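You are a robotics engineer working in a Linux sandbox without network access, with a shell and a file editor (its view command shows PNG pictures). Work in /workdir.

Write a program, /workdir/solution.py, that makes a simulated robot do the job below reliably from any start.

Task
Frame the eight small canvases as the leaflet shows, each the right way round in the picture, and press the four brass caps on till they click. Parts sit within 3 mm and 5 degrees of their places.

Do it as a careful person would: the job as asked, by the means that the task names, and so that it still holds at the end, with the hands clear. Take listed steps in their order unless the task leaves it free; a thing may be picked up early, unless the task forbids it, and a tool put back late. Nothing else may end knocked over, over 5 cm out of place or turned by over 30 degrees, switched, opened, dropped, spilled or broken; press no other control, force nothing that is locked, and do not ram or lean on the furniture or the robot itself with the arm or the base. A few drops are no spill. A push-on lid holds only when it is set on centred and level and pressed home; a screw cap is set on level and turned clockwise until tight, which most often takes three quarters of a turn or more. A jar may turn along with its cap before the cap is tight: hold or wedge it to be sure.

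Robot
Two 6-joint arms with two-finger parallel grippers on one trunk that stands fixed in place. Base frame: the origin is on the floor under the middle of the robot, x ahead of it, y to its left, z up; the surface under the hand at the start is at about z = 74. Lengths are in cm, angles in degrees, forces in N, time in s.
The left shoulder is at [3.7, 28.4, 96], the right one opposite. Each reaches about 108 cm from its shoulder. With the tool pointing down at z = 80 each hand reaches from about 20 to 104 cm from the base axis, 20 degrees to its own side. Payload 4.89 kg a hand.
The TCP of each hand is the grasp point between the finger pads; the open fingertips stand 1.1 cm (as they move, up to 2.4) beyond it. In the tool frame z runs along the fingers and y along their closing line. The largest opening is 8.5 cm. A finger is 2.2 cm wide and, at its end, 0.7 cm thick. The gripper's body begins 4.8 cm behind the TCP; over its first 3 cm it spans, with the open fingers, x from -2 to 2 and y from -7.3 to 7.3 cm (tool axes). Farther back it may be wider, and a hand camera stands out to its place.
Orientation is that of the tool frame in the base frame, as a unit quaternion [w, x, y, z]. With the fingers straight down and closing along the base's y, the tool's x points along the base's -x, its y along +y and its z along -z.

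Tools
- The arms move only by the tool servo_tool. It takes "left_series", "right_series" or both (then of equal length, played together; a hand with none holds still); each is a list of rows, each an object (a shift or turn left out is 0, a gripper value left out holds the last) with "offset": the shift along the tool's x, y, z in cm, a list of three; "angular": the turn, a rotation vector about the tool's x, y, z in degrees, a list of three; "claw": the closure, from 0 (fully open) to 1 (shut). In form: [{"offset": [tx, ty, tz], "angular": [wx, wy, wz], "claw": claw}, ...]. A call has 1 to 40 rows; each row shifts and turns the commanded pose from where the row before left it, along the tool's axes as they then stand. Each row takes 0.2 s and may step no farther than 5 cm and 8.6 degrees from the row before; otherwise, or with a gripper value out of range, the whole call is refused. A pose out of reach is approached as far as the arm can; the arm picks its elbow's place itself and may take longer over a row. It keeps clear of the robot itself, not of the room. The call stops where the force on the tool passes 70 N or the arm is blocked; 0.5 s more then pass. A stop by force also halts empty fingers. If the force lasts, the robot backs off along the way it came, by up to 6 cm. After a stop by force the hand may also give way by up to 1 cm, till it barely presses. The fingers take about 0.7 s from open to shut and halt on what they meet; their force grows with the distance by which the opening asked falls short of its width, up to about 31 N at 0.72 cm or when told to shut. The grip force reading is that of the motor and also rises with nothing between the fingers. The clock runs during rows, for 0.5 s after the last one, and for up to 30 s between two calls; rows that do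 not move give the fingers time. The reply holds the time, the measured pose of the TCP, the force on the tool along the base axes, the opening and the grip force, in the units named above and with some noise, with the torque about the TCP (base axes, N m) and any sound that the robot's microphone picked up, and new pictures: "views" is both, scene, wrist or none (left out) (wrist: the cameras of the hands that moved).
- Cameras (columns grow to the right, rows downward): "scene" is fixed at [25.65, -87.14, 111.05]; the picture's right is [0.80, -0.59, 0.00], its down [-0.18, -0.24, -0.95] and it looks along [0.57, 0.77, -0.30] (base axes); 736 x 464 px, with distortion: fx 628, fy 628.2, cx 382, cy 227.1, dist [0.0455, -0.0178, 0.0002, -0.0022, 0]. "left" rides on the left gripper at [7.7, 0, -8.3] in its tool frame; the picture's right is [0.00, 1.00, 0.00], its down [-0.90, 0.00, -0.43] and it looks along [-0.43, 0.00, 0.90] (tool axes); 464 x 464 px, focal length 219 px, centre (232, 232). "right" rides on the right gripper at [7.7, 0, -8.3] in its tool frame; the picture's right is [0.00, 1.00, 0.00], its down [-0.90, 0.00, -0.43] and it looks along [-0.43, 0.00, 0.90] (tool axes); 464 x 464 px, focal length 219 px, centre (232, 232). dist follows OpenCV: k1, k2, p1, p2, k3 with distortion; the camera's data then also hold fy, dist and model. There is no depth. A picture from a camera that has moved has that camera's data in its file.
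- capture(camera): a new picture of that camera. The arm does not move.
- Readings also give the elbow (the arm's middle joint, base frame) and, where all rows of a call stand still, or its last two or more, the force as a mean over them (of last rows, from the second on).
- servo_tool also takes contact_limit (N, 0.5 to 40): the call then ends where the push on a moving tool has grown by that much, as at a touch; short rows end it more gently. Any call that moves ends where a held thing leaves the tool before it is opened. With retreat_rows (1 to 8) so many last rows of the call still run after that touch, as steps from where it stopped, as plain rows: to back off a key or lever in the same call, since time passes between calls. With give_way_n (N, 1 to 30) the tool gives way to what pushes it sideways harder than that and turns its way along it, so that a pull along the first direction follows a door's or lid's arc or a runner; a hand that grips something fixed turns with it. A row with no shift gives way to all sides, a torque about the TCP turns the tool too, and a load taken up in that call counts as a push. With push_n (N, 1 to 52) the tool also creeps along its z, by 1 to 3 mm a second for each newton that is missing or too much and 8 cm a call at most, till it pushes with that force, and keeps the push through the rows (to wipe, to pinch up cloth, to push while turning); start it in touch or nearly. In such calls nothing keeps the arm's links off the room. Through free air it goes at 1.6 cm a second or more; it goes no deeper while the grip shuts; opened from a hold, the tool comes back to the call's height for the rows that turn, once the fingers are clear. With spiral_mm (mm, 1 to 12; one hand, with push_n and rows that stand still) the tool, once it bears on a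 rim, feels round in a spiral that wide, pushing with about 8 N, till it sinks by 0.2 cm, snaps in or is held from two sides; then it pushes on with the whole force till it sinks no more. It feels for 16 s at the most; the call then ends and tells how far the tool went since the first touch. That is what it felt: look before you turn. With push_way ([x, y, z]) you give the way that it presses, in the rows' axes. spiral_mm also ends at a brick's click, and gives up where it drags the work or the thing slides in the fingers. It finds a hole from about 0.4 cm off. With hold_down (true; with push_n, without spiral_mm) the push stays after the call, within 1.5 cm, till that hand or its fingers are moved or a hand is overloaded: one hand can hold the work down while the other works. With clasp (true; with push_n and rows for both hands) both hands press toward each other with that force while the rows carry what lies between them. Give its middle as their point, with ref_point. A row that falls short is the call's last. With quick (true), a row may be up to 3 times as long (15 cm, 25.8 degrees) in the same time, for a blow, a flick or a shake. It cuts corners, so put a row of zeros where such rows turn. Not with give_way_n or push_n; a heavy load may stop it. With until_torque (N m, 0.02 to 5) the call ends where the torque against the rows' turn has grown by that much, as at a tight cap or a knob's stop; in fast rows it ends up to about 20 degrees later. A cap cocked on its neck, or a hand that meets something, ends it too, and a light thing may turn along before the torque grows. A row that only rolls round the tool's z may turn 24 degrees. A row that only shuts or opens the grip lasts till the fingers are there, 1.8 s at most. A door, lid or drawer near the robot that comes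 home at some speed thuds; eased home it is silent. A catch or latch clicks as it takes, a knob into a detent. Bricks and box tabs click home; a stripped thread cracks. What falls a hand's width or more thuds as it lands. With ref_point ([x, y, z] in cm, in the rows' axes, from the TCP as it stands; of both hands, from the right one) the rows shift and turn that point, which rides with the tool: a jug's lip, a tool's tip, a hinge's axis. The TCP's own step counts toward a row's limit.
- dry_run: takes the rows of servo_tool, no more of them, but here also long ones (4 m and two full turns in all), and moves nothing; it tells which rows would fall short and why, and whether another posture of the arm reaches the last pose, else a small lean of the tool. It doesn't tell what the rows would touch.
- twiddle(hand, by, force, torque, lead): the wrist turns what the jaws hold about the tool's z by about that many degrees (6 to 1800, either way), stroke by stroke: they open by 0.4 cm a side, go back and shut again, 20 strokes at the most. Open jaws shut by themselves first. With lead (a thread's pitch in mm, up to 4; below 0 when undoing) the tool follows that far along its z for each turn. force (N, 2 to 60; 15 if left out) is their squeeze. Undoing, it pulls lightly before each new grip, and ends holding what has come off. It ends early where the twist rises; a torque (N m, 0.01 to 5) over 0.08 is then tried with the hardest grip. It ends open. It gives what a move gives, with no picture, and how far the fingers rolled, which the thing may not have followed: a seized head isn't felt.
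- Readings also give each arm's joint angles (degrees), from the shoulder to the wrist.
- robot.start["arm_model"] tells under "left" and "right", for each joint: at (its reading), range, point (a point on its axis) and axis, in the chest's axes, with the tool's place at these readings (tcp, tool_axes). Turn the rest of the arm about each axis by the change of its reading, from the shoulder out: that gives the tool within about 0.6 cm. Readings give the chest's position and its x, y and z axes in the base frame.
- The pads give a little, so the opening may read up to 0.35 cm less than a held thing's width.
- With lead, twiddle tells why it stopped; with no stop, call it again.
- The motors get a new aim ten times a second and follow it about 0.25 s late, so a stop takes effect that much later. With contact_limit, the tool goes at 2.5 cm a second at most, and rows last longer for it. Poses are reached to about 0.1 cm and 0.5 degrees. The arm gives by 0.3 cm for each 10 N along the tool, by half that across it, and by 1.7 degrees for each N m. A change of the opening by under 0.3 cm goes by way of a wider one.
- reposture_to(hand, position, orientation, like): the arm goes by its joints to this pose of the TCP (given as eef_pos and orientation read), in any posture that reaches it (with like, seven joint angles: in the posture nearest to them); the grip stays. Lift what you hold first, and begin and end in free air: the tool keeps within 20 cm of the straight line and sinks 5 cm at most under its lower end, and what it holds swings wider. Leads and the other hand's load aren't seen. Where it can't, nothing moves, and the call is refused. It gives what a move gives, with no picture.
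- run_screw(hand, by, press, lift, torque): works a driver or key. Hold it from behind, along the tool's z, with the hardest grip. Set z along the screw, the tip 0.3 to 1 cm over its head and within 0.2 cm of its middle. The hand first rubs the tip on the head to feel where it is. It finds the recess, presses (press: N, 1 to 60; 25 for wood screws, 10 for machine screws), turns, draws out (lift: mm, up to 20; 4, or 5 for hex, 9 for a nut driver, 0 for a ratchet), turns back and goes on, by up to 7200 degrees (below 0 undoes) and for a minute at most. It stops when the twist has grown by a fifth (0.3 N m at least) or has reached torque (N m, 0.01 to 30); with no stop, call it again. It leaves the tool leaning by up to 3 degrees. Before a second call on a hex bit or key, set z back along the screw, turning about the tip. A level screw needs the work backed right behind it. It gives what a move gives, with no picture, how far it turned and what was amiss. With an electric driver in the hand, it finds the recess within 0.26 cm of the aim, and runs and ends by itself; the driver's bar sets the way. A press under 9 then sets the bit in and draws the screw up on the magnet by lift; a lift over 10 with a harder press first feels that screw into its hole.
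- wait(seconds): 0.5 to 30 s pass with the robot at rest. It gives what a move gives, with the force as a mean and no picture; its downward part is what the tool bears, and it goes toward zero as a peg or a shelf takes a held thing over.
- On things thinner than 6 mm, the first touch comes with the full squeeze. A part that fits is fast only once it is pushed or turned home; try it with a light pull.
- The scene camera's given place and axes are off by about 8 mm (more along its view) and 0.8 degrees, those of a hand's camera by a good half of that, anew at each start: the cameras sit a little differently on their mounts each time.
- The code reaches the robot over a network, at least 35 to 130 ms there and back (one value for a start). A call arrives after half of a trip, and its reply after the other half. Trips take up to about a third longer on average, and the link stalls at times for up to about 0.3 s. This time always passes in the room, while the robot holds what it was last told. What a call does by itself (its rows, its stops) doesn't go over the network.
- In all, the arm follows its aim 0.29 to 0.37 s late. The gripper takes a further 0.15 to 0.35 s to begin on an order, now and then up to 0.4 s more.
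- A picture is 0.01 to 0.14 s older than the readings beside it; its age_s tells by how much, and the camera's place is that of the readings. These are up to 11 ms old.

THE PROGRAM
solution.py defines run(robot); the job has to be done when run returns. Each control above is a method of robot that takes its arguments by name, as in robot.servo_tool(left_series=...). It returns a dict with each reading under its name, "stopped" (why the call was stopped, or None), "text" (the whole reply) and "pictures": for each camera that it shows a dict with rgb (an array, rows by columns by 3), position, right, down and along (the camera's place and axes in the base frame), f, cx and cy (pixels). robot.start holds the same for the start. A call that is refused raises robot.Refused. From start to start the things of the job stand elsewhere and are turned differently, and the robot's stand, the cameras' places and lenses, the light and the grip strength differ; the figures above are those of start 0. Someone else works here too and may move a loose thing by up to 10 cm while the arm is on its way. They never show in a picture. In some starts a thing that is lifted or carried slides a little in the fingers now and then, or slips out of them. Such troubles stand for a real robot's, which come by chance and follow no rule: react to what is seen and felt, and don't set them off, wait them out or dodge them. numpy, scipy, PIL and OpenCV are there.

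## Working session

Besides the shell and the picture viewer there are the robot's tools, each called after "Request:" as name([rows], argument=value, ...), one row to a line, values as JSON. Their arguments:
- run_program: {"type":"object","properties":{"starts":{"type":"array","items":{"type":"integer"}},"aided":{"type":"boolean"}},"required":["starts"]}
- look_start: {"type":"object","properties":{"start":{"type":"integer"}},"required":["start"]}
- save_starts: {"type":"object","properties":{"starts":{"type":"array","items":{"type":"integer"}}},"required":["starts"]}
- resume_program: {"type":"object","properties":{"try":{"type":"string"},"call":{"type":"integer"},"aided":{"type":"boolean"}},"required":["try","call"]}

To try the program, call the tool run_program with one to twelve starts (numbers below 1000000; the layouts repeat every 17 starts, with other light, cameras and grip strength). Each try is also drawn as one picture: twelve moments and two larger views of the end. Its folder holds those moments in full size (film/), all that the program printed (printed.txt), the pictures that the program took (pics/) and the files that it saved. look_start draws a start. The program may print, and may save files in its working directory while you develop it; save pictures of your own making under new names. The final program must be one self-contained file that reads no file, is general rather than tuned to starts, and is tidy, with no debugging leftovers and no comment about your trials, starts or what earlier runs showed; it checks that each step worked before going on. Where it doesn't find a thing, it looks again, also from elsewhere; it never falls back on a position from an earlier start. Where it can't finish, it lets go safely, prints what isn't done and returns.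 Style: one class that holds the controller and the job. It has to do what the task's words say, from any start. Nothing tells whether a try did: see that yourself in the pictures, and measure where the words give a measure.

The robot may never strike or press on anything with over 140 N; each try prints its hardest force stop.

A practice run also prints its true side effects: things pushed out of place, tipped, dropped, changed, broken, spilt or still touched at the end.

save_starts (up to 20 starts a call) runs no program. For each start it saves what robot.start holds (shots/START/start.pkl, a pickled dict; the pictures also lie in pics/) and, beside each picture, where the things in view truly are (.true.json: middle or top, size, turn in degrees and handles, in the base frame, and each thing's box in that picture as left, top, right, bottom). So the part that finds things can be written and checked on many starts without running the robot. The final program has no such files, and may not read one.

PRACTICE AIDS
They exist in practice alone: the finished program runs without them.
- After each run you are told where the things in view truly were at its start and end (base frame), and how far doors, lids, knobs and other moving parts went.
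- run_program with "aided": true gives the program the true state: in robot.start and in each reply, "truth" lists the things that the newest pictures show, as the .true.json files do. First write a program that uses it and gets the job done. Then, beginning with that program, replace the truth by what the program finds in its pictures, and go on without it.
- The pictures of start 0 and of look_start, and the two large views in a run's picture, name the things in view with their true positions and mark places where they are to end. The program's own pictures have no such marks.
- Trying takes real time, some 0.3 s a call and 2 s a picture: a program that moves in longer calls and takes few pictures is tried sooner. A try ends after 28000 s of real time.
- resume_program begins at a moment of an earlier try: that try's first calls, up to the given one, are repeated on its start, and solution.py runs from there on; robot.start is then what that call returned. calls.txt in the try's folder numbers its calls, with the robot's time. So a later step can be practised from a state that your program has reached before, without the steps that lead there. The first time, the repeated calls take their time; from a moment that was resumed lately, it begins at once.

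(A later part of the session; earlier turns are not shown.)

View /workdir/v/a.png

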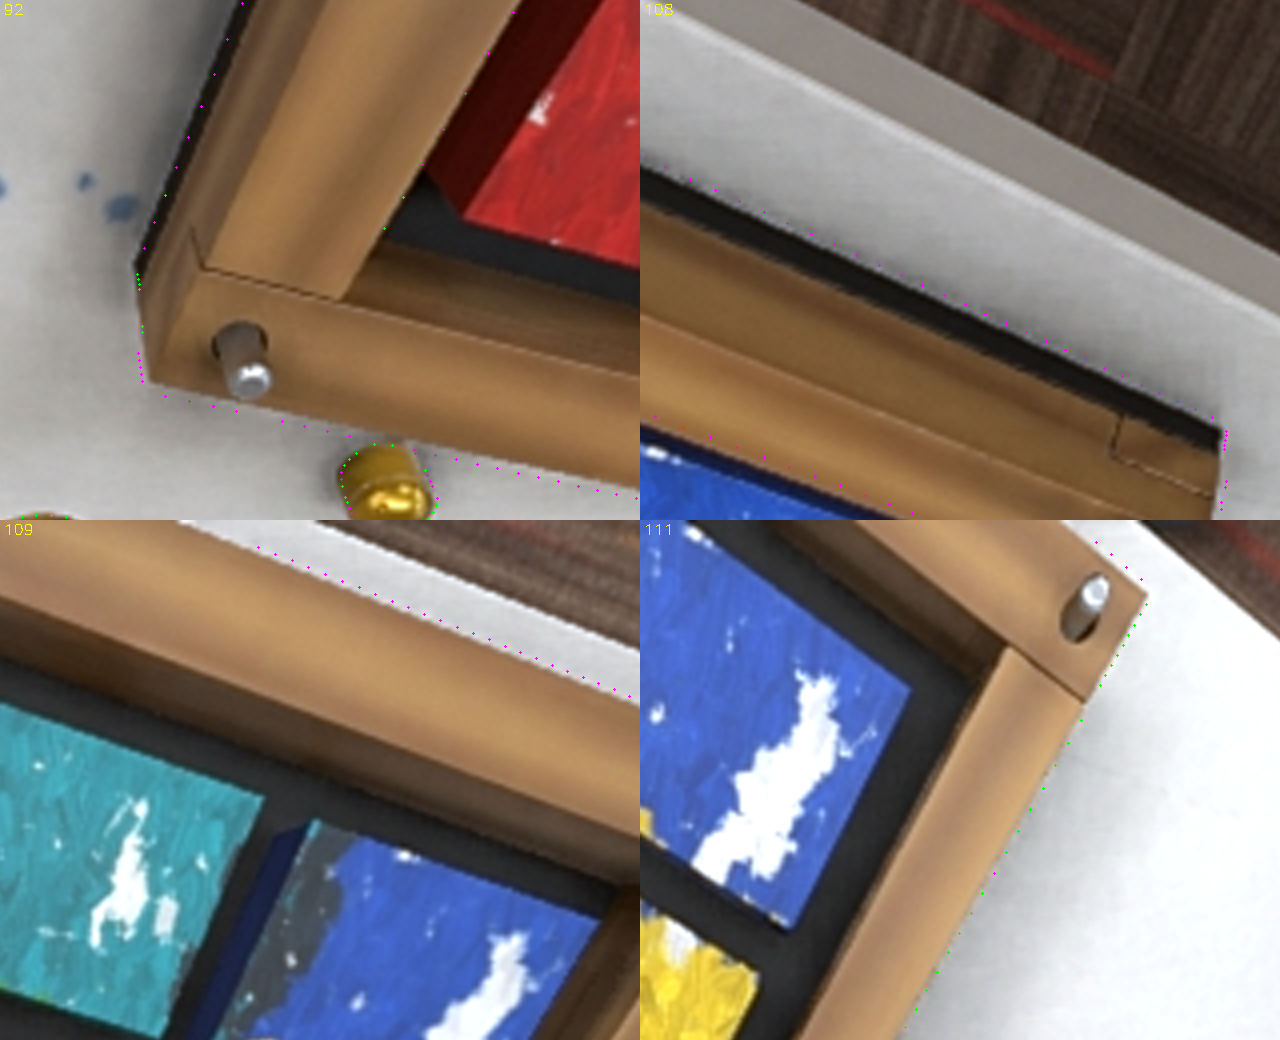

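```bash
cd /workdir/dev; wc -l *.py; cat a_head.py b_geo.py
```

```text
   107 a_head.py
   327 b_geo.py
   308 c_vis.py
   343 d_ctl.py
    86 dbg.py
   522 e_job.py
    10 ed.py
     0 exp.py
    15 exp_cap.py
    35 exp_rail.py
    19 exp_tip.py
    69 off.py
   217 p1.py
    14 p2.py
    86 p3.py
    66 p4.py
     8 show.py
  1607 src.py
  1266 src_old.py
    19 t_bev.py
    25 t_bev2.py
    22 t_br.py
    22 t_cal.py
    11 t_cal2.py
     7 t_cap.py
     9 t_cap2.py
    18 t_cap3.py
    15 t_cap4.py
    33 t_col.py
    53 t_dim.py
    16 t_edge.py
    13 t_face.py
    13 t_find.py
    13 t_held.py
     9 t_hole.py
    17 t_joint.py
    16 t_pin.py
    21 t_pin2.py
    13 t_rail.py
    15 t_res.py
    17 t_st.py
    14 t_stock.py
    26 t_tip.py
     8 t_tr.py
    10 t_x.py
  5560 total
"""Frame eight mini canvases on their backing board and press the corner caps on.

Lengths are in cm, angles in degrees. A pose is a 4 x 4 matrix in the base frame. A thing's
own frame has its origin under its middle, z up and, for the board and rails, x lengthwise.
"""
from itertools import product
from types import SimpleNamespace

import cv2
import numpy as np
from scipy.spatial import ConvexHull, cKDTree
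from scipy.spatial.transform import Rotation

TABLE = 74.0
ROOM = ((50, 122), (-80, 84))
SURVEYS = ((70, 6), (78, 14), (62, -4))
SIDES = {'left': 1, 'right': -1}
OPEN = 8.55
CAMERA = (7.7, 0.0, -8.3)
CAMERA_AXES = np.array([[0, -0.9023, -0.4311], [1, 0, 0], [0, -0.4311, 0.9023]])

# The kit.
BOARD = (30.8, 23.0, 1.06)
BLOCK = (3.3, 5.8, 0.95)
CANVAS = (5.06, 7.56, 1.53)
RAILS = {'long rail': (30.86, 1.96, 2.33), 'short rail': (23.06, 1.96, 2.33)}
CAP = (1.7, 1.7, 1.6)
SLOTS = [(x, y) for y in (4.45, -4.45) for x in (-9.6, -3.2, 3.2, 9.6)]
PINS = [(x, y) for x in (-14.45, 14.45) for y in (-10.55, 10.55)]
PIN_TOP = 4.4

# The picture in reading order, the order in which the leaflet lays it, and a sketch of it.
COLOURS = ['blue', 'yellow', 'orange', 'purple', 'teal', 'green', 'brown', 'red']
LAYING = ['purple', 'orange', 'yellow', 'blue', 'red', 'brown', 'green', 'teal']
SKETCH = """
bbbbbbbbbb yyyyyyyyyy yyoooooooo pppppppppp
bbb.bbb.bb yyyyyyyyyy yooooooooo ppppp..ppp
bb.......b yyyyyyyyyy oooooooooo ppppp..ppp
b......... .yyyyyyyyy oooooooooo ppppp...pp
bbbbb..... .yyyyyyyyy oooooooooo oppppp..pp
bbbbbbbbbb yyyyyyyyyo oooooooooo oppppppppp
bbbbbbbbbb yyyyyyyyyo oooooooooo pppppppppp
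bbbbbbbbbb yyyyyyyyyy oooooooooo pppppppppp
bbbbbbbbbb yyyyyyyyyy oooooooooo oppppppppp
bbbbbbbbbb yy.....yyy oooooooooo pppppppppp
bbbbbbbbbb yy.....yyy oooo#ooooo pppppppppp
bbbbbbbbby yy.....yyy yooooooooo pp#pp#####
bb####bbby yyy....o## oooooooooo p#########
########by ooy####### ###o##oo## ##########
########## ########## ########## ##########
tttttttttt tggggggggg nnnn#nnnnn rrrrrrrrrr
ttttt-tttt tggggggggg nnnn#nnnnn rrrrrrrrrr
ttttt-tttt tggggggggg nnnn##nnnn rrrrrrrrrr
tttt..tttt tggggggggg nnnn#nnnnn rrrrrrrrrr
ttt...tttt gggggggggg nnnn#nnnnn rrrrrrrrrr
tttttttttt gggggggggg nnnn#nnnnn rrrrr-rrr-
tttttttttt gggggggggg nnnnn#nnnn rrr-------
tttttttttt gggggggggg nnnn##nn-- ----------
tttttttttt gggggggggg nnnn#nn--- -rrrrrrrrr
tttttttttt gggggggggg nnnnn----- rrrrrrrrrr
tttttttttg gggggggggg nnn-n--nnn rrrrrrrrrr
tttttttttg ggggggg--g -------nnn rrrrrrrrrr
tttttttttg gg-------- ---nnnnnnn rrrrrrrrrr
ttttttttgg g---g---g- nnnnnnnnnn rrrrrrrrrr
ttttttttg- ----gggggg nnnnnnnnnn rrrrrrrrrr
"""
LETTERS = dict(zip('byoptgnr.-#', COLOURS + ['white', 'cream', 'slate']))

# How things look in a picture that is scaled to make the table white.
PAINTS = {
    'table': (0.9, 0.9, 0.9), 'board': (0.28, 0.28, 0.28),
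    'block': (0.9, 0.75, 0.54), 'rail': (0.76, 0.57, 0.37), 'brass': (0.55, 0.42, 0.15),
    'steel': (0.5, 0.5, 0.5), 'blue': (0.26, 0.41, 0.82), 'yellow': (1.05, 0.92, 0.3),
    'orange': (1.02, 0.52, 0.2), 'purple': (0.51, 0.34, 0.7), 'teal': (0.22, 0.65, 0.7),
    'green': (0.35, 0.65, 0.39), 'brown': (0.57, 0.41, 0.31), 'red': (0.9, 0.27, 0.26),
    'white': (1.08, 1.08, 1.08), 'cream': (1.05, 0.98, 0.78), 'slate': (0.26, 0.29, 0.33),
}
HOLES = {'rail': (0.3, 0.3, 0.3), 'cap': (0.15, 0.1, 0.03)}

# Edges are told by their change of hue more than of brightness, which shadows upset.
SHADE_IGNORED = {'board': [0.9], 'rail': [0.9], 'canvas': [0.0, 0.9], 'cap': [0.0, 0.9]}
CLEAR_EDGE = {'board': 0.05, 'rail': 0.05, 'canvas': 0.05, 'cap': 0.14}

# How far a fit may move a pose: along and about the thing's x, y and z.
STEADY = np.array([0.03, 0.03, 0, 0, 0, 0.12])
SEATED = np.array([0.2, 0.2, 0, 0, 0, 1])
LYING = np.array([2, 2, 0, 0, 0, 15])
FALLEN = {'board': LYING, 'canvas': np.array([2, 2, 1, 12, 12, 15]),
          'rail': np.array([2, 2, 1, 2, 6, 15]), 'cap': np.array([2, 2, 1, 0, 0, 25])}
GRIPPED = {'rail': np.array([0.03, 0.1, 0.3, 0, 0, 0.6]), 'cap': np.array([0.02, 0.02, 0.3, 0, 0, 0])}
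SLID = {'rail': np.array([0.8, 0.1, 0.3, 0, 6, 0.6]), 'cap': np.array([0.1, 0.1, 0.6, 0, 0, 0])}

# How far a fitted part can be from the middle of its place.
PLAY = np.array([0.12, 0.12, 0, 0, 0, 0.4])

# Heights above the table at which a fallen part may lie, and the ways (roll, x, y, yaw) in which
# a fit is started from a rough pose.
LEVELS = (0.0, 1.0, 2.0, 3.0)
TRIALS = {
    'board': list(product([0], (0, 1.2, -1.2), (0, 1.2, -1.2), (0, 2.5, -2.5))),
    'canvas': [(0, 0, 0, 0)],
    'rail': [(roll, x, 0, yaw) for roll, yaw in ((0, 0), (180, 0), (90, 0), (90, 180)) for x in (0, 1.5, -1.5)],
    'cap': [(0, 0, 0, 0), (180, 0, 0, 0)] + [(90, 0, 0, yaw) for yaw in range(0, 360, 45)],
}

# How far a part that lies on the wrong side is turned, so that it settles on the next one.
TIPPING = {'rail': 61, 'cap': 84}


# ---------------------------------------------------------------- geometry

def flat(x=0.0, y=0.0, z=0.0, yaw=0.0):
    """The level pose at a point, turned about z."""
    c, s = np.cos(np.radians(yaw)), np.sin(np.radians(yaw))
    return np.array([[c, -s, 0, x], [s, c, 0, y], [0, 0, 1, z], [0, 0, 0, 1.0]])


def framed(place, axes):
    pose = np.eye(4)
    pose[:3, :3], pose[:3, 3] = axes, place
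    return pose


def stepped(step):
    """The pose made of a shift and a rotation vector, six numbers in all."""
    return framed(step[:3], Rotation.from_rotvec(np.array(step[3:], float), degrees=True).as_matrix())


def step_between(first, second):
    """The shift and rotation vector, in the first pose's axes, that lead to the second."""
    step = inverse(first) @ second
    return np.r_[step[:3, 3], Rotation.from_matrix(step[:3, :3]).as_rotvec(degrees=True)]


def inverse(pose):
    return framed(-pose[:3, 3] @ pose[:3, :3], pose[:3, :3].T)


def carried(pose, points):
    return np.asarray(points) @ pose[:3, :3].T + pose[:3, 3]


def raised(pose, by):
    return flat(z=by) @ pose


def yaw_of(pose):
    return np.degrees(np.arctan2(pose[1, 0] - pose[0, 1], pose[0, 0] + pose[1, 1]))


def levelled(pose, z):
    return flat(*pose[:2, 3], z, yaw_of(pose))


def tilt_of(pose):
    return np.degrees(np.arccos(np.clip(pose[2, 2], -1, 1)))


def wrapped(angle):
    return (angle + 180) % 360 - 180


def unit(vectors):
    return vectors / (np.linalg.norm(vectors, axis=-1, keepdims=True) + 1e-12)


def ramp(values, zero, one):
    return np.clip((values - zero) / (one - zero), 0, 1)


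def margins(polygon, points):
    """How far points lie inside a convex polygon, given by the equations of its sides."""
    return -(points[:, :2] @ polygon[:, :2].T + polygon[:, 2]).max(1)


def corners(low, high):
    return np.array(list(product(*zip(low, high))), float)


def slab(size, x=0.0, y=0.0, z=0.0):
    """The corners of a box that stands on the given point."""
    length, width, height = size
    return corners((x - length / 2, y - width / 2, z), (x + length / 2, y + width / 2, z + height))


def ring(radius, x, y, z, count=16):
    angles = np.arange(count) * 2 * np.pi / count
    return np.c_[x + radius * np.cos(angles), y + radius * np.sin(angles), np.full(count, z)]


# ---------------------------------------------------------------- models of the parts

def ridge_points(points, spacing=0.2):
    """Rows of (point, direction, two face normals) along the edges of a convex solid."""
    hull = ConvexHull(points)
    rows = []
    for face, others in enumerate(hull.neighbors):
        for corner, other in enumerate(others):
            normals = hull.equations[[face, other], :3]
            if face < other and normals[0] @ normals[1] < 0.9999:
                a, b = points[np.delete(hull.simplices[face], corner)]
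                length = np.linalg.norm(b - a)
                count = int(np.clip(length / spacing, 1, 60))
                ends = min(0.15 / length, 0.3)
                shares = ends + (1 - 2 * ends) * (np.arange(count) + 0.5) / count
                rows += [[a + share * (b - a), unit(b - a), *normals] for share in shares]
    return np.array(rows)


def skin_points(low, high):
    """Points all over a box, 0.7 apart at most."""
    lines = [np.linspace(a, b, int((b - a) / 0.7) + 2) for a, b in zip(low, high)]
    points = np.array(list(product(*lines)))
    return points[((points == low) | (points == high)).any(1)]


def new_thing(name, kind, size, solids, holes=(), screens=()):
    """A thing made of convex solids, each given as (corner points, paint).

    Holes are (x, z, facing) of their rims in the first solid. Screens are further solids whose
    edges are not used to find the thing.
    """
    ridges = [(ridge_points(points), index) for index, (points, _) in enumerate(solids)]
    for x, z, facing in holes:
        out = ring(1.0, 0, 0, 0, 24)
        up = np.tile((0, 0, facing), (24, 1))
        ridges.append((np.stack([(x, 0, z) + 0.385 * out, np.cross(up, out), up, -up - 0.01 * out], 1), -1))
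    solids = [*solids, *screens]
    return SimpleNamespace(
        name=name, kind=kind, size=np.array(size), solids=solids,
        pose=None, roll=0, place=None, face=None, troubles=0,
        skin=np.concatenate([skin_points(points.min(0), points.max(0)) for points, _ in solids]),
        low=np.array([points.min(0) for points, _ in solids]),
        high=np.array([points.max(0) for points, _ in solids]),
        paints=np.array([PAINTS[paint] for _, paint in solids]),
        ridges=np.concatenate([rows for rows, _ in ridges]),
        owners=np.concatenate([np.full(len(rows), index) for rows, index in ridges]))


def new_board(pose=None, fitted=()):
    """The board with its blocks and pins and the parts that are fitted to it."""
    length, width, height = BLOCK
    solids = [(slab(BOARD), 'board')]
    for x, y in SLOTS:
        foot = slab((length, width, height - 0.3), x, y, BOARD[2])
        crown = slab((length - 0.33, width - 0.33, height), x, y, BOARD[2])
        solids.append((np.r_[foot, crown], 'block'))
    screens = [(slab((0.55, 0.55, PIN_TOP - BOARD[2]), x, y, BOARD[2]), 'steel') for x, y in PINS]
    for part in fitted:
        (solids if part.kind == 'rail' else screens).extend(
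            (carried(part.place, points), paint) for points, paint in part.solids)
    board = new_thing('board', 'board', BOARD, solids, screens=screens)
    crisp = (board.owners == 0) | (board.ridges[:, 0, 2] > BOARD[2] + height - 0.31)
    board.pose, board.ridges, board.owners = pose, board.ridges[crisp], board.owners[crisp]
    return board


def new_canvas(colour):
    canvas = new_thing(colour, 'canvas', CANVAS, [(slab(CANVAS), colour)])
    row, column = divmod(COLOURS.index(colour), 4)
    lines = SKETCH.split()[60 * row + column:60 * (row + 1):4]
    canvas.sketch = np.float32([[PAINTS[LETTERS[letter]] for letter in line] for line in lines])
    return canvas


def new_rail(name):
    """A long rail has its half laps below, a short one above."""
    length, width, height = RAILS[name]
    lap = 0 if name == 'long rail' else height / 2
    solids = [(slab((length, width, height / 2), z=lap), 'rail'),
              (slab((length - 2 * width, width, height / 2), z=height / 2 - lap), 'rail')]
    holes = [(end * (length - width) / 2, lap + (1 + facing) * height / 4, facing)
             for end, facing in product((-1, 1), repeat=2)]
    return new_thing(name, 'rail', RAILS[name], solids, holes)


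def new_cap():
    profile = [(0.8, 0.0), (0.84, 0.2), (0.84, 1.13), (0.67, 1.36), (0.38, 1.52), (0.1, 1.57)]
    points = np.concatenate([ring(radius, 0, 0, z, 24) for radius, z in profile])
    return new_thing('cap', 'cap', CAP, [(points, 'brass')], [(0, 0, -1)])


def turn_over(thing, roll):
    """Lays a model on its foot (0), side (90) or head (180), by a turn about x. Its frame stays level."""
    turn = stepped([0, 0, 0, roll - thing.roll, 0, 0])
    size = abs(carried(turn, thing.size))
    move = flat(z=size[2] / 2) @ turn @ flat(z=-thing.size[2] / 2)
    thing.low, thing.high = np.sort(carried(move, [thing.low, thing.high]), 0)
    thing.skin = carried(move, thing.skin)
    thing.ridges = carried(turn, thing.ridges) + np.outer((1, 0, 0, 0), move[:3, 3])
    thing.size, thing.roll = size, roll


def tipping(part):
    """The pose, on its edge, from which a part settles a quarter turn nearer to upright."""
    turn = stepped([0, 0, 0, -TIPPING[part.kind], 0, 0])
    return raised(turn, -carried(turn, slab(part.size))[:, 2].min())


# ---------------------------------------------------------------- arm and gripper

def fingertip(gap):
    """How far the fingertips stand beyond the TCP at this opening."""
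    return np.sqrt(5.75 ** 2 - (gap / 2 - 0.55) ** 2) - 3.3


def pointing(x, y, z, yaw=0.0, lean=0.0, bank=0.0):
    """A tool pose with the fingers down. At yaw 0 the camera is on the -x side. Lean swings the
    fingertips away from the camera's side, bank swings them along the closing line."""
    return flat(x, y, z, yaw) @ stepped([0, 0, 0, 0, 180 - lean, 0]) @ stepped([0, 0, 0, bank, 0, 0])


def backed(tool, by):
    return tool @ flat(z=-by)


def camera_at(x, y, z, yaw=0.0, lean=0.0):
    """The tool pose that puts the hand's camera at a point."""
    return pointing(x, y, z, yaw, lean) @ inverse(flat(*CAMERA))


def gripper_boxes(least, most):
    """Low and high corners of boxes round one half of a gripper that opens from least to most."""
    inner, outer, tip = least / 2, most / 2, fingertip(least)
    return np.array([
        [(-1.1, inner, tip - 1.5), (1.1, outer + 0.7, tip)],
        [(-1.1, inner, tip - 4.0), (1.1, outer + 1.5, tip - 1.4)],
        [(-2.0, 0.0, -4.8), (2.0, min(outer + 4.0, 7.3), tip - 4.2)],
        [(-2.0, 0.0, -7.8), (2.0, 7.3, -4.8)],
        [(-4.5, 0.0, -26.0), (4.5, 5.0, -7.0)],
        [(4.0, 0.0, -12.0), (10.6, 2.8, -7.0)]]).transpose(1, 0, 2)


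def distance_to_boxes(points, low, high):
    """The least distance from any of the points to any of the boxes; below 0 if one is inside."""
    if not len(points):
        return np.inf
    beyond = np.maximum(low[:, None] - points, points - high[:, None])
    return (np.linalg.norm(np.maximum(beyond, 0), axis=2) + np.minimum(beyond.max(2), 0)).min()


def arm_measures(start, hand):
    """The few lengths of an arm that decide what it can reach."""
    model = start['arm_model'][hand]
    points, normal = np.array(model['point']), np.array(model['axis'][1])
    tcp = np.array(model['tcp'])
    along = unit(tcp - points[6])
    wrist = tcp + along * ((points[5] - tcp) @ along)

    def apart(a, b):
        return np.linalg.norm(np.cross(a - b, normal))

    return SimpleNamespace(
        base=points[0] + start['chest position'], side=(wrist - points[0]) @ normal,
        span=apart(points[1], points[3]) + apart(points[3], points[4]),
        link=apart(points[4], wrist), tool=np.linalg.norm(tcp - wrist))


def posture(arm, tool):
    """The reach to spare, the heading of the arm's plane and the last joint's angle."""
    along = tool[:3, 2]
    wrist = tool[:3, 3] - arm.tool * along - arm.base
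    heading = np.arctan2(wrist[1], wrist[0]) - np.arcsin(np.clip(arm.side / np.hypot(*wrist[:2]), -1, 1))
    ahead = np.array([np.cos(heading), np.sin(heading), 0.0])
    link = unit(-along[2] * ahead + (0, 0, along @ ahead))
    spare = arm.span - np.hypot((wrist - arm.link * link) @ ahead, wrist[2] - arm.link * link[2])
    return spare, np.degrees(heading), np.degrees(np.arctan2(-link @ tool[:3, 1], -link @ tool[:3, 0]))


def strain(arm, tool):
    """How awkward it is to work at a pose and a little above it; infinite if out of reach."""
    spare, _, spin = posture(arm, raised(tool, 5))
    spare = min(spare, posture(arm, backed(tool, 9))[0] + 1.5)
    if spare < 0.6 or abs(spin) > 168:
        return np.inf
    return 2 * np.exp(-spare / 1.2) + 0.5 * (spin / 150) ** 2


def drawn_in(arm, tool, by):
    """A pose moved towards the shoulder, but not close to it."""
    inward = (arm.base - tool[:3, 3]) * (1, 1, 0)
    return flat(*(np.clip(np.linalg.norm(inward) - 58, 0, by) * unit(inward))) @ tool


def path(arm, start, goal, pace=4.5):
    """Poses from start to goal. The tool turns the way round that its last joint allows."""
    (_, *first), (_, *last) = posture(arm, start), posture(arm, goal)
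    turn = sum(last) - sum(first)
    turn += wrapped(yaw_of(goal @ inverse(start)) - turn)
    rest = step_between(flat(yaw=turn) @ start, goal) * (0, 0, 0, 1, 1, 1)
    shift = goal[:3, 3] - start[:3, 3]
    count = int(max(np.linalg.norm(shift) / pace, (abs(turn) + np.linalg.norm(rest)) / 8) + 0.999) or 1
    return [framed(start[:3, 3] + share * shift,
                   (flat(yaw=share * turn) @ start @ stepped(share * rest))[:3, :3])
            for share in np.arange(1, count + 1) / count]


def new_grip(width, yaw, ahead, height, lean, bank, style):
    """A way to hold a part, with the fingertips at a height and so far ahead of its middle."""
    return SimpleNamespace(
        tool=backed(flat(yaw=yaw) @ pointing(ahead, 0, height, 0, lean, bank), fingertip(width)),
        width=width, opening=min(width + (1.85 if bank else 1.0), OPEN), banked=bool(bank), style=style,
        cost=(lean / 20) ** 2 + 2.5 * (width > 7) + (10 + abs(bank) / 4) * bool(bank))


def grips(part):
    """Ways to hold a level part. Grips of one style leave it sitting alike in the fingers.

    An upright rail is held towards one end, so that the hand's camera sees that end. For
    tipping, a rail is held by the top of its middle, a cap with the tool leaning against the turn.
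    """
    slants = [(lean, 0) for lean in range(-42, 28, 6)]
    if part.kind == 'canvas':
        ways, low, tipping_ways = [(90, CANVAS[0]), (270, CANVAS[0]), (0, CANVAS[1]), (180, CANVAS[1])], 0.7, []
    elif part.kind == 'rail':
        ways, low = [(0, part.size[1]), (180, part.size[1])], part.size[2] - 1.28
        slants += [(0, bank) for bank in (-28, -22, -16, -10, 10, 16, 22, 28)]
        tipping_ways = [(width, yaw, 0, part.size[2] - 0.6, 0) for yaw, width in ways]
    else:
        ways, low = [(yaw, CAP[0]) for yaw in range(90, 450, 180 if part.roll == 90 else 15)], 0.25
        tipping_ways = [(CAP[0], 90, 0.1, 0.72, 30)]
    found = [new_grip(*way, 0, 'tipping') for way in tipping_ways if part.roll]
    for (yaw, width), (lean, bank) in product(ways, slants):
        sine, cosine = np.sin(np.radians(lean)), np.cos(np.radians(lean))
        ahead, height = 0.9 * sine, low + (1.1 if part.kind == 'cap' else 0.6) * abs(sine)
        if part.kind == 'rail' and not part.roll:
            above = 10.7 * cosine - 7.7 * sine + height - part.size[2]
            sight = 7.7 * cosine + 10.7 * sine + above * np.tan(np.radians(18 - lean))
            ahead = min(sight - part.size[0] / 2 - 0.3, 0.0)
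        if bank:
            height = 0.3 + 2.5 * abs(np.sin(np.radians(bank)))
        style = (yaw if part.kind == 'canvas' or part.roll else 0, lean, bank)
        found.append(new_grip(width, yaw, ahead, height, lean, bank, style))
    return found
```

```bash
cd /workdir/dev; cat c_vis.py
```

```text
# ---------------------------------------------------------------- pictures

def project(view, points):
    """Pixels and depths of points in the base frame."""
    local = carried(inverse(view.pose), points)
    depth = np.maximum(local[..., 2], 0.05)
    return local[..., :2] / depth[..., None] * view.focal + view.centre, depth


def rays_through(view, pixels):
    """Base-frame rays of unit depth."""
    local = np.concatenate([(pixels - view.centre) / view.focal, np.ones_like(pixels[..., :1])], -1)
    return local @ view.pose[:3, :3].T


def sample(image, pixels):
    return cv2.remap(image, np.clip(pixels, -99, 999).astype(np.float32), None, cv2.INTER_LINEAR)


def clear_of_hand(view):
    """1 where the picture shows the room, 0 where it shows the gripper or its own border."""
    mask = np.zeros(view.image.shape[:2], np.float32)
    mask[2:385, 2:-2] = 1
    half, tip = view.gap / 2, fingertip(view.gap)
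    pad = corners((-1.2, half - 0.04, tip - 4.2), (1.2, half + 1.6, tip + 0.15))
    links = np.r_[corners((-1.7, half, tip - 4.3), (1.7, 7.3, tip - 4.1)),
                  corners((-1.7, min(half, 0.45 + half / 2), -5.0), (1.7, 7.3, -4.8))]
    for points, side in product((pad, links), (-1, 1)):
        pixels = project(view, carried(view.tool, points * (1, side, 1)))[0]
        cv2.fillConvexPoly(mask, cv2.convexHull(np.int32(pixels.round())), 0)
    return mask


def cast(view, pixels, things, own, owners):
    """Depth and paint of what is seen at each pixel, looking through that pixel's own solid.

    Beyond the table the paint is unknown.
    """
    eye, rays = view.pose[:3, 3], rays_through(view, pixels)
    ground = eye + rays * (TABLE - eye[2]) / rays[:, 2:]
    depth = np.full(len(rays), np.inf)
    paint = np.where(margins(view.table, ground)[:, None] > 0.3, PAINTS['table'], np.nan)
    for thing in things:
        start = carried(inverse(thing.pose), eye)
        way = rays @ thing.pose[:3, :3] + 1e-9
        first, second = (thing.low[:, None] - start) / way, (thing.high[:, None] - start) / way
        enter, leave = np.minimum(first, second).max(2), np.maximum(first, second).min(2)
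        enter[(enter > leave) | (enter < 0)] = np.inf
        if thing is own:
            enter[owners, np.arange(len(rays))] = np.inf
        nearer = enter.min(0) < depth
        depth[nearer] = enter.min(0)[nearer]
        paint[nearer] = thing.paints[enter.argmin(0)[nearer]]
    return depth, paint


def outline(view, thing, others):
    """The thing's visible outline: points, pixels, outward normals and expected colour steps."""
    eye = view.pose[:3, 3]
    points = carried(thing.pose, thing.ridges[:, 0])
    along, first, second = (thing.ridges[:, 1:] @ thing.pose[:3, :3].T).transpose(1, 0, 2)
    sight = points - eye
    pixels, depth = project(view, points)
    keep = ((sight * first).sum(1) * (sight * second).sum(1) < 0) & (depth > 2)
    keep &= (thing.owners >= 0) | ((unit(sight) * first).sum(1) < -0.45)
    keep &= sample(view.clear, pixels[None])[0] > 0.99
    points, pixels, depth, along, first, second, sight, owners = (
        values[keep] for values in (points, pixels, depth, along, first, second, sight, thing.owners))
    if not len(points):
        return points, pixels, pixels, points
    across = np.cross(along, sight)
    across *= np.sign((across * (first + second)).sum(1))[:, None]
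    normals = unit((across @ view.pose[:3, :3])[:, :2])
    in_hole = owners < 0
    owners = np.maximum(owners, 0)
    hits = [cast(view, pixels + out * normals, [thing] + others, thing, owners) for out in (0.0, 1.0, 3.5, -3.5)]
    behind = np.where(in_hole[:, None], HOLES.get(thing.kind, 0), hits[1][1])
    steps = behind - thing.paints[owners]
    keep = (hits[0][0] > depth - 0.15) & (hits[3][0] > depth - 1.5)
    keep &= np.linalg.norm(steps, axis=1) > 0.15
    keep &= in_hole | (hits[1][1] == hits[2][1]).all(1)
    keep &= (sample(view.clear, np.array([pixels - 3 * normals, pixels + 3 * normals])) > 0.99).all(0)
    shade = (~in_hole * steps.mean(1))[:, None]
    steps = np.stack([steps - share * shade for share in SHADE_IGNORED[thing.kind]], 1)
    return points[keep], pixels[keep], normals[keep], unit(steps[keep])


def edge_offsets(view, pixels, normals, steps, reach):
    """How far along its normal each expected edge really lies, and how strong it is."""
    out = np.arange(-reach - 2.25, reach + 2.3, 0.5)
    lines = pixels[:, None] + normals[:, None] * out[:, None]
    sideways = (normals[:, ::-1] * (1, -1))[:, None]
    profile = sum(sample(view.image, lines + k * sideways) for k in (-1, 0, 1)) / 3
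    clear = sample(view.clear, lines) > 0.99
    rise = np.einsum('nkc,nsc->nks', profile[:, 3:] - profile[:, :-3], steps).max(2)
    rise *= clear[:, 3:] & clear[:, :-3]
    out = (out[3:] + out[:-3]) / 2
    peak = (rise * np.exp(-0.5 * (out / reach) ** 2) * (abs(out) <= reach)).argmax(1)
    strength = rise[np.arange(len(rise)), peak]
    weight = np.maximum(rise - 0.5 * strength[:, None], 0) * (abs(out - out[peak, None]) <= 1.5)
    return (weight @ out) / (weight.sum(1) + 1e-9), strength


def pixel_slopes(view, pose, points, normals):
    """How a thing's points move along normals in the picture with its pose and the camera's."""
    local = carried(inverse(view.pose), points)
    slope = np.c_[normals, -(normals * local[:, :2]).sum(1) / local[:, 2]] * view.focal / local[:, 2:]
    own_slope = slope @ view.pose[:3, :3].T @ pose[:3, :3]
    return np.c_[own_slope, np.radians(np.cross(carried(inverse(pose), points), own_slope)),
                 -slope, -np.radians(np.cross(local, slope))]


def edge_terms(view, thing, others, reach):
    """Offsets of a thing's outline in a picture, with their weights and slopes."""
    points, pixels, normals, steps = outline(view, thing, others)
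    if not len(points):
        return np.zeros(0), np.zeros(0), np.zeros((0, 12))
    offsets, strength = edge_offsets(view, pixels, normals, steps, reach)
    weights = ramp(strength / CLEAR_EDGE[thing.kind], 0.3, 1)
    return offsets, weights, pixel_slopes(view, thing.pose, points, normals)


def face_points(cells):
    """The points of a canvas's face at (column, row) of a grid of 1 mm cells."""
    return np.insert((cells - (25, 37.5)) * (0.1, -0.1), 2, CANVAS[2], axis=-1)


def face_seen(view, pose, margin=0):
    """A canvas's face as the picture shows it at this pose, and where it is in clear view."""
    cells = np.dstack(np.meshgrid(np.arange(-margin, 51.0 + margin), np.arange(-margin, 76.0 + margin)))
    pixels = project(view, carried(pose, face_points(cells)))[0]
    return np.log(np.maximum(sample(view.image, pixels), 0) + 0.15), sample(view.clear, pixels) > 0.99


def brush_terms(view, canvas, others, reach):
    """Offsets of patches of a canvas's known brushwork in a picture, with weights and slopes."""
    reach = int(reach)
    (known, known_clear), (seen, clear) = canvas.face, face_seen(view, canvas.pose, reach)
    known, seen = (face - cv2.GaussianBlur(face, (0, 0), 2.5) for face in (known, seen))
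    cells, shifts, scores = [], [], []
    for row, column in product(range(3, 61, 7), range(3, 36, 8)):
        patch = np.s_[row:row + 13, column:column + 13]
        if known_clear[patch].all() and clear[reach:, reach:][patch].all():
            around = seen[row:row + 13 + 2 * reach, column:column + 13 + 2 * reach]
            match = cv2.matchTemplate(around, known[patch], cv2.TM_CCOEFF_NORMED)
            _, score, _, peak = cv2.minMaxLoc(cv2.resize(match, None, fx=5, fy=5, interpolation=cv2.INTER_LANCZOS4))
            cells.append((column + 6, row + 6))
            shifts.append((np.array(peak) - 2) / 5 - reach)
            scores.append(score)
    cells, shifts = np.reshape(cells, (-1, 2)), np.reshape(shifts, (-1, 2))
    points, found = (carried(canvas.pose, face_points(where)) for where in (cells, cells + shifts))
    offsets = project(view, found)[0] - project(view, points)[0]
    slopes = pixel_slopes(view, canvas.pose, points.repeat(2, 0), np.tile(np.eye(2), (len(points), 1)))
    return offsets.ravel(), ramp(np.repeat(scores, 2), 0.4, 0.7), slopes


def robust_step(offsets, weights, slopes, reach, drift, slack):
    """One Gauss-Newton step that discounts stray edges and keeps the drift within the slack.

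    The slack is one amount for each unknown, or rows that each are a likely motion.
    """
    motions = np.diag(slack) if slack.ndim == 1 else slack
    prior = np.linalg.inv(motions.T @ motions + 1e-8 * np.eye(len(drift)))
    step = np.zeros(len(drift))
    for scale in (1.0, 0.5, 0.25, 0.25):
        trust = weights / (1 + ((offsets - slopes @ step) / (scale * reach)) ** 2) ** 2
        normal = slopes.T @ (slopes * trust[:, None]) + prior
        step = np.linalg.solve(normal, slopes.T @ (trust * offsets) - prior @ drift)
    return step, np.sqrt(np.diag(np.linalg.inv(normal)))


def fit_model(thing, start, views, others, slack, reaches, terms_of=edge_terms):
    """Moves a model from a starting pose till it matches the pictures.

    The result tells the pose, which share of what should be visible was found (support), how
    many points should be visible (seen) and how uncertain the pose remains (spread).
    """
    model = SimpleNamespace(**vars(thing))
    model.pose = start
    for reach in reaches:
        terms = [terms_of(view, model, others, reach) for view in views]
        offsets, weights, slopes = (np.concatenate(values) for values in zip(*terms))
        step, spread = robust_step(offsets, weights, slopes[:, :6], reach,
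                                   step_between(start, model.pose), slack)
        model.pose = model.pose @ stepped(step)
    allowed = np.maximum(1.2, 0.07 * np.linalg.norm(slopes[:, :3], axis=1))
    found = (abs(offsets - slopes[:, :6] @ step) < allowed) & (weights > 0.3)
    share = found.sum() / max(len(found), 1)
    ways = unit(slopes[:, :2])
    sides = [sign * ways[:, axis] > 0.8 for axis in (0, 1) for sign in (-1, 1)]
    worst = min([found[side].mean() for side in sides if side.sum() >= 6], default=share)
    return SimpleNamespace(pose=model.pose, support=(share + worst) / 2, seen=len(found), spread=spread)


def resemblance(canvas, pose, view):
    """How well the face seen at a pose matches the canvas's share of the sketch, up to 1."""
    face, clear = face_seen(view, pose)
    clear = np.pad(np.float32(clear[2:-2, 2:-2]), 2)[..., None]

    def pattern(logs):
        fine, coarse = (cv2.GaussianBlur(logs * clear, (0, 0), width)
                        / (cv2.GaussianBlur(clear, (0, 0), width)[..., None] + 1e-6) for width in (2.5, 12))
        return unit(((fine - coarse) * clear).ravel())

    return pattern(face) @ pattern(np.log(cv2.resize(canvas.sketch, face.shape[1::-1]) + 0.15))


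def likeness(image, kind):
    """What a search for this kind of thing looks at: -1 to 1, or the hues for a canvas."""
    red, green, blue = image.transpose(2, 0, 1)
    if kind == 'canvas':
        return np.dstack([red - green, (red + green) / 2 - blue, 0.5 * (image.mean(2) - 0.6)])
    if kind == 'board':
        return 2 * ramp(image.min(2), 0.65, 0.45) - 1
    hue = (green - blue) / np.maximum(red - blue, 0.02)
    hue_fits = ramp(hue, 0.5, 0.6) if kind == 'cap' else ramp(hue, 0.25, 0.35) * ramp(hue, 0.8, 0.7)
    return 2 * ramp((red - blue) / (red + 0.1), 0.17, 0.3) * hue_fits - 1


def top_view(views, kind, grid, heights):
    """Likeness on a level grid: the least over the heights, mostly from the nearest pictures."""
    total, weights = 0.0, 1e-6
    for view in views:
        image = np.float32(likeness(view.image, kind))
        pixels = [project(view, grid + (0, 0, height))[0] for height in heights]
        clear = np.min([sample(view.clear, layer) for layer in pixels], 0) > 0.99
        weight = (clear * (30 / np.linalg.norm(grid - view.pose[:3, 3], axis=2)) ** 8)[..., None]
        total = total + weight * np.atleast_3d(np.min([sample(image, layer) for layer in pixels], 0))
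        weights = weights + weight
    return np.float32(total / weights)


def level_grid(window, cell, level):
    (x0, x1), (y0, y1) = window
    return np.dstack(np.meshgrid(np.arange(x0, x1, cell), np.arange(y0, y1, cell), [level], indexing='ij'))


def sightings(thing, views, window, level):
    """Scores and poses on a level at which the pictures look most like the thing."""
    length, width, height = thing.size
    cell = 0.25 if thing.kind == 'cap' else 0.5
    grid = level_grid(window, cell, level)
    heights = [height] if thing.kind == 'canvas' else [0.2, height / 2, height - 0.2]
    top = top_view(views, thing.kind, grid, heights)
    span = np.ceil((np.hypot(length, width) / 2 + 1) / cell) * cell
    around = level_grid([(-span, span + cell / 2)] * 2, cell, 0.0)
    yaws = {'cap': [0], 'canvas': range(0, 360, 10)}.get(thing.kind, range(0, 180, 2))
    scores = []
    for yaw in yaws:
        x, y, _ = carried(flat(yaw=-yaw), around).transpose(2, 0, 1)
        beyond = np.maximum(abs(x) - length / 2, abs(y) - width / 2)
        if thing.kind == 'cap':
            beyond = np.hypot(x, y) - length / 2
        inside, border = np.float32(beyond < -0.1), np.float32((beyond > 0.3) & (beyond < 1.2))
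        if thing.kind == 'canvas':
            cells = np.dstack([(x / length + 0.5) * 10 - 0.5, (0.5 - y / width) * 15 - 0.5])
            hues = sample(likeness(thing.sketch, 'canvas'), np.clip(cells, 0, (9, 14))) * inside[..., None]
            match = sum(cv2.filter2D(top[..., k], -1, hues[..., k], borderType=0) for k in range(3))
            power = cv2.filter2D(np.square(top).sum(2), -1, inside, borderType=0)
            scores.append(2 * match / (power + np.square(hues).sum()))
        else:
            stress = np.where(abs(x) > length / 2 - 1.2, 0.6 * length / width, 1.0).clip(1)
            kernel = sum(sign * stress * area / (stress * area).sum()
                         for sign, area in ((1, inside), (-1, border)))
            scores.append(cv2.filter2D(top, -1, kernel / 2, borderType=0))
    best, turn = np.max(scores, 0), np.argmax(scores, 0)
    peaks = np.argwhere((best >= cv2.dilate(best, np.ones((7, 7)))) & (best > 0.3))
    return [(best[peak], flat(*grid[peak], yaws[turn[peak]])) for peak in map(tuple, peaks)]


def table_outline(views):
    """The outline of the largest white, level area."""
    grid = level_grid(ROOM, 0.5, TABLE)
    white = np.uint8(top_view(views, 'board', grid, [0.0])[..., 0] < -0.5)
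    white = cv2.morphologyEx(white, cv2.MORPH_OPEN, np.ones((3, 3)))
    contours, _ = cv2.findContours(white, cv2.RETR_EXTERNAL, cv2.CHAIN_APPROX_SIMPLE)
    hull = cv2.convexHull(max(contours, key=cv2.contourArea))[:, 0]
    return ConvexHull(grid[hull[:, 1], hull[:, 0], :2]).equations


def standing_points(views):
    """Points well above the table on which three neighbouring pictures agree: the leaflets."""
    patch = np.dstack(np.meshgrid(np.arange(-4.0, 5), np.arange(-4.0, 5))).reshape(-1, 2)
    depths = 1 / np.linspace(1 / 18, 1 / 62, 150)
    found = [np.zeros((0, 3))]
    for view in views:
        grey = view.image.mean(2)
        pixels = cv2.goodFeaturesToTrack(grey, 250, 0.03, 5, mask=cv2.erode(np.uint8(view.clear), np.ones((9, 9))))
        if pixels is None:
            continue
        wanted = sample(grey, pixels + patch)
        wanted = unit(wanted - wanted.mean(1, keepdims=True))
        points = view.pose[:3, 3] + rays_through(view, pixels) * depths[:, None]
        scores = []
        for other in sorted(views, key=lambda v: np.linalg.norm(v.pose[:3, 3] - view.pose[:3, 3]))[1:5]:
            there = project(other, points)[0]
            seen = sample(other.image.mean(2), (there[:, :, None] + patch).reshape(len(points), -1, 2))
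            seen = seen.reshape(*points.shape[:2], -1)
            match = np.einsum('ndp,np->nd', unit(seen - seen.mean(2, keepdims=True)), wanted)
            match = cv2.dilate(np.float32(match), np.ones((1, 3)))
            scores.append(match * (sample(other.clear, there) > 0.99))
        agreed = np.sort(scores, 0)[-2]
        found.append(points[np.arange(len(points)), agreed.argmax(1)][agreed.max(1) > 0.75])
    points = np.concatenate(found)
    points = points[points[:, 2] > TABLE + 3]
    return points[cKDTree(points).query_ball_point(points, 2.5, return_length=True) >= 4]
```

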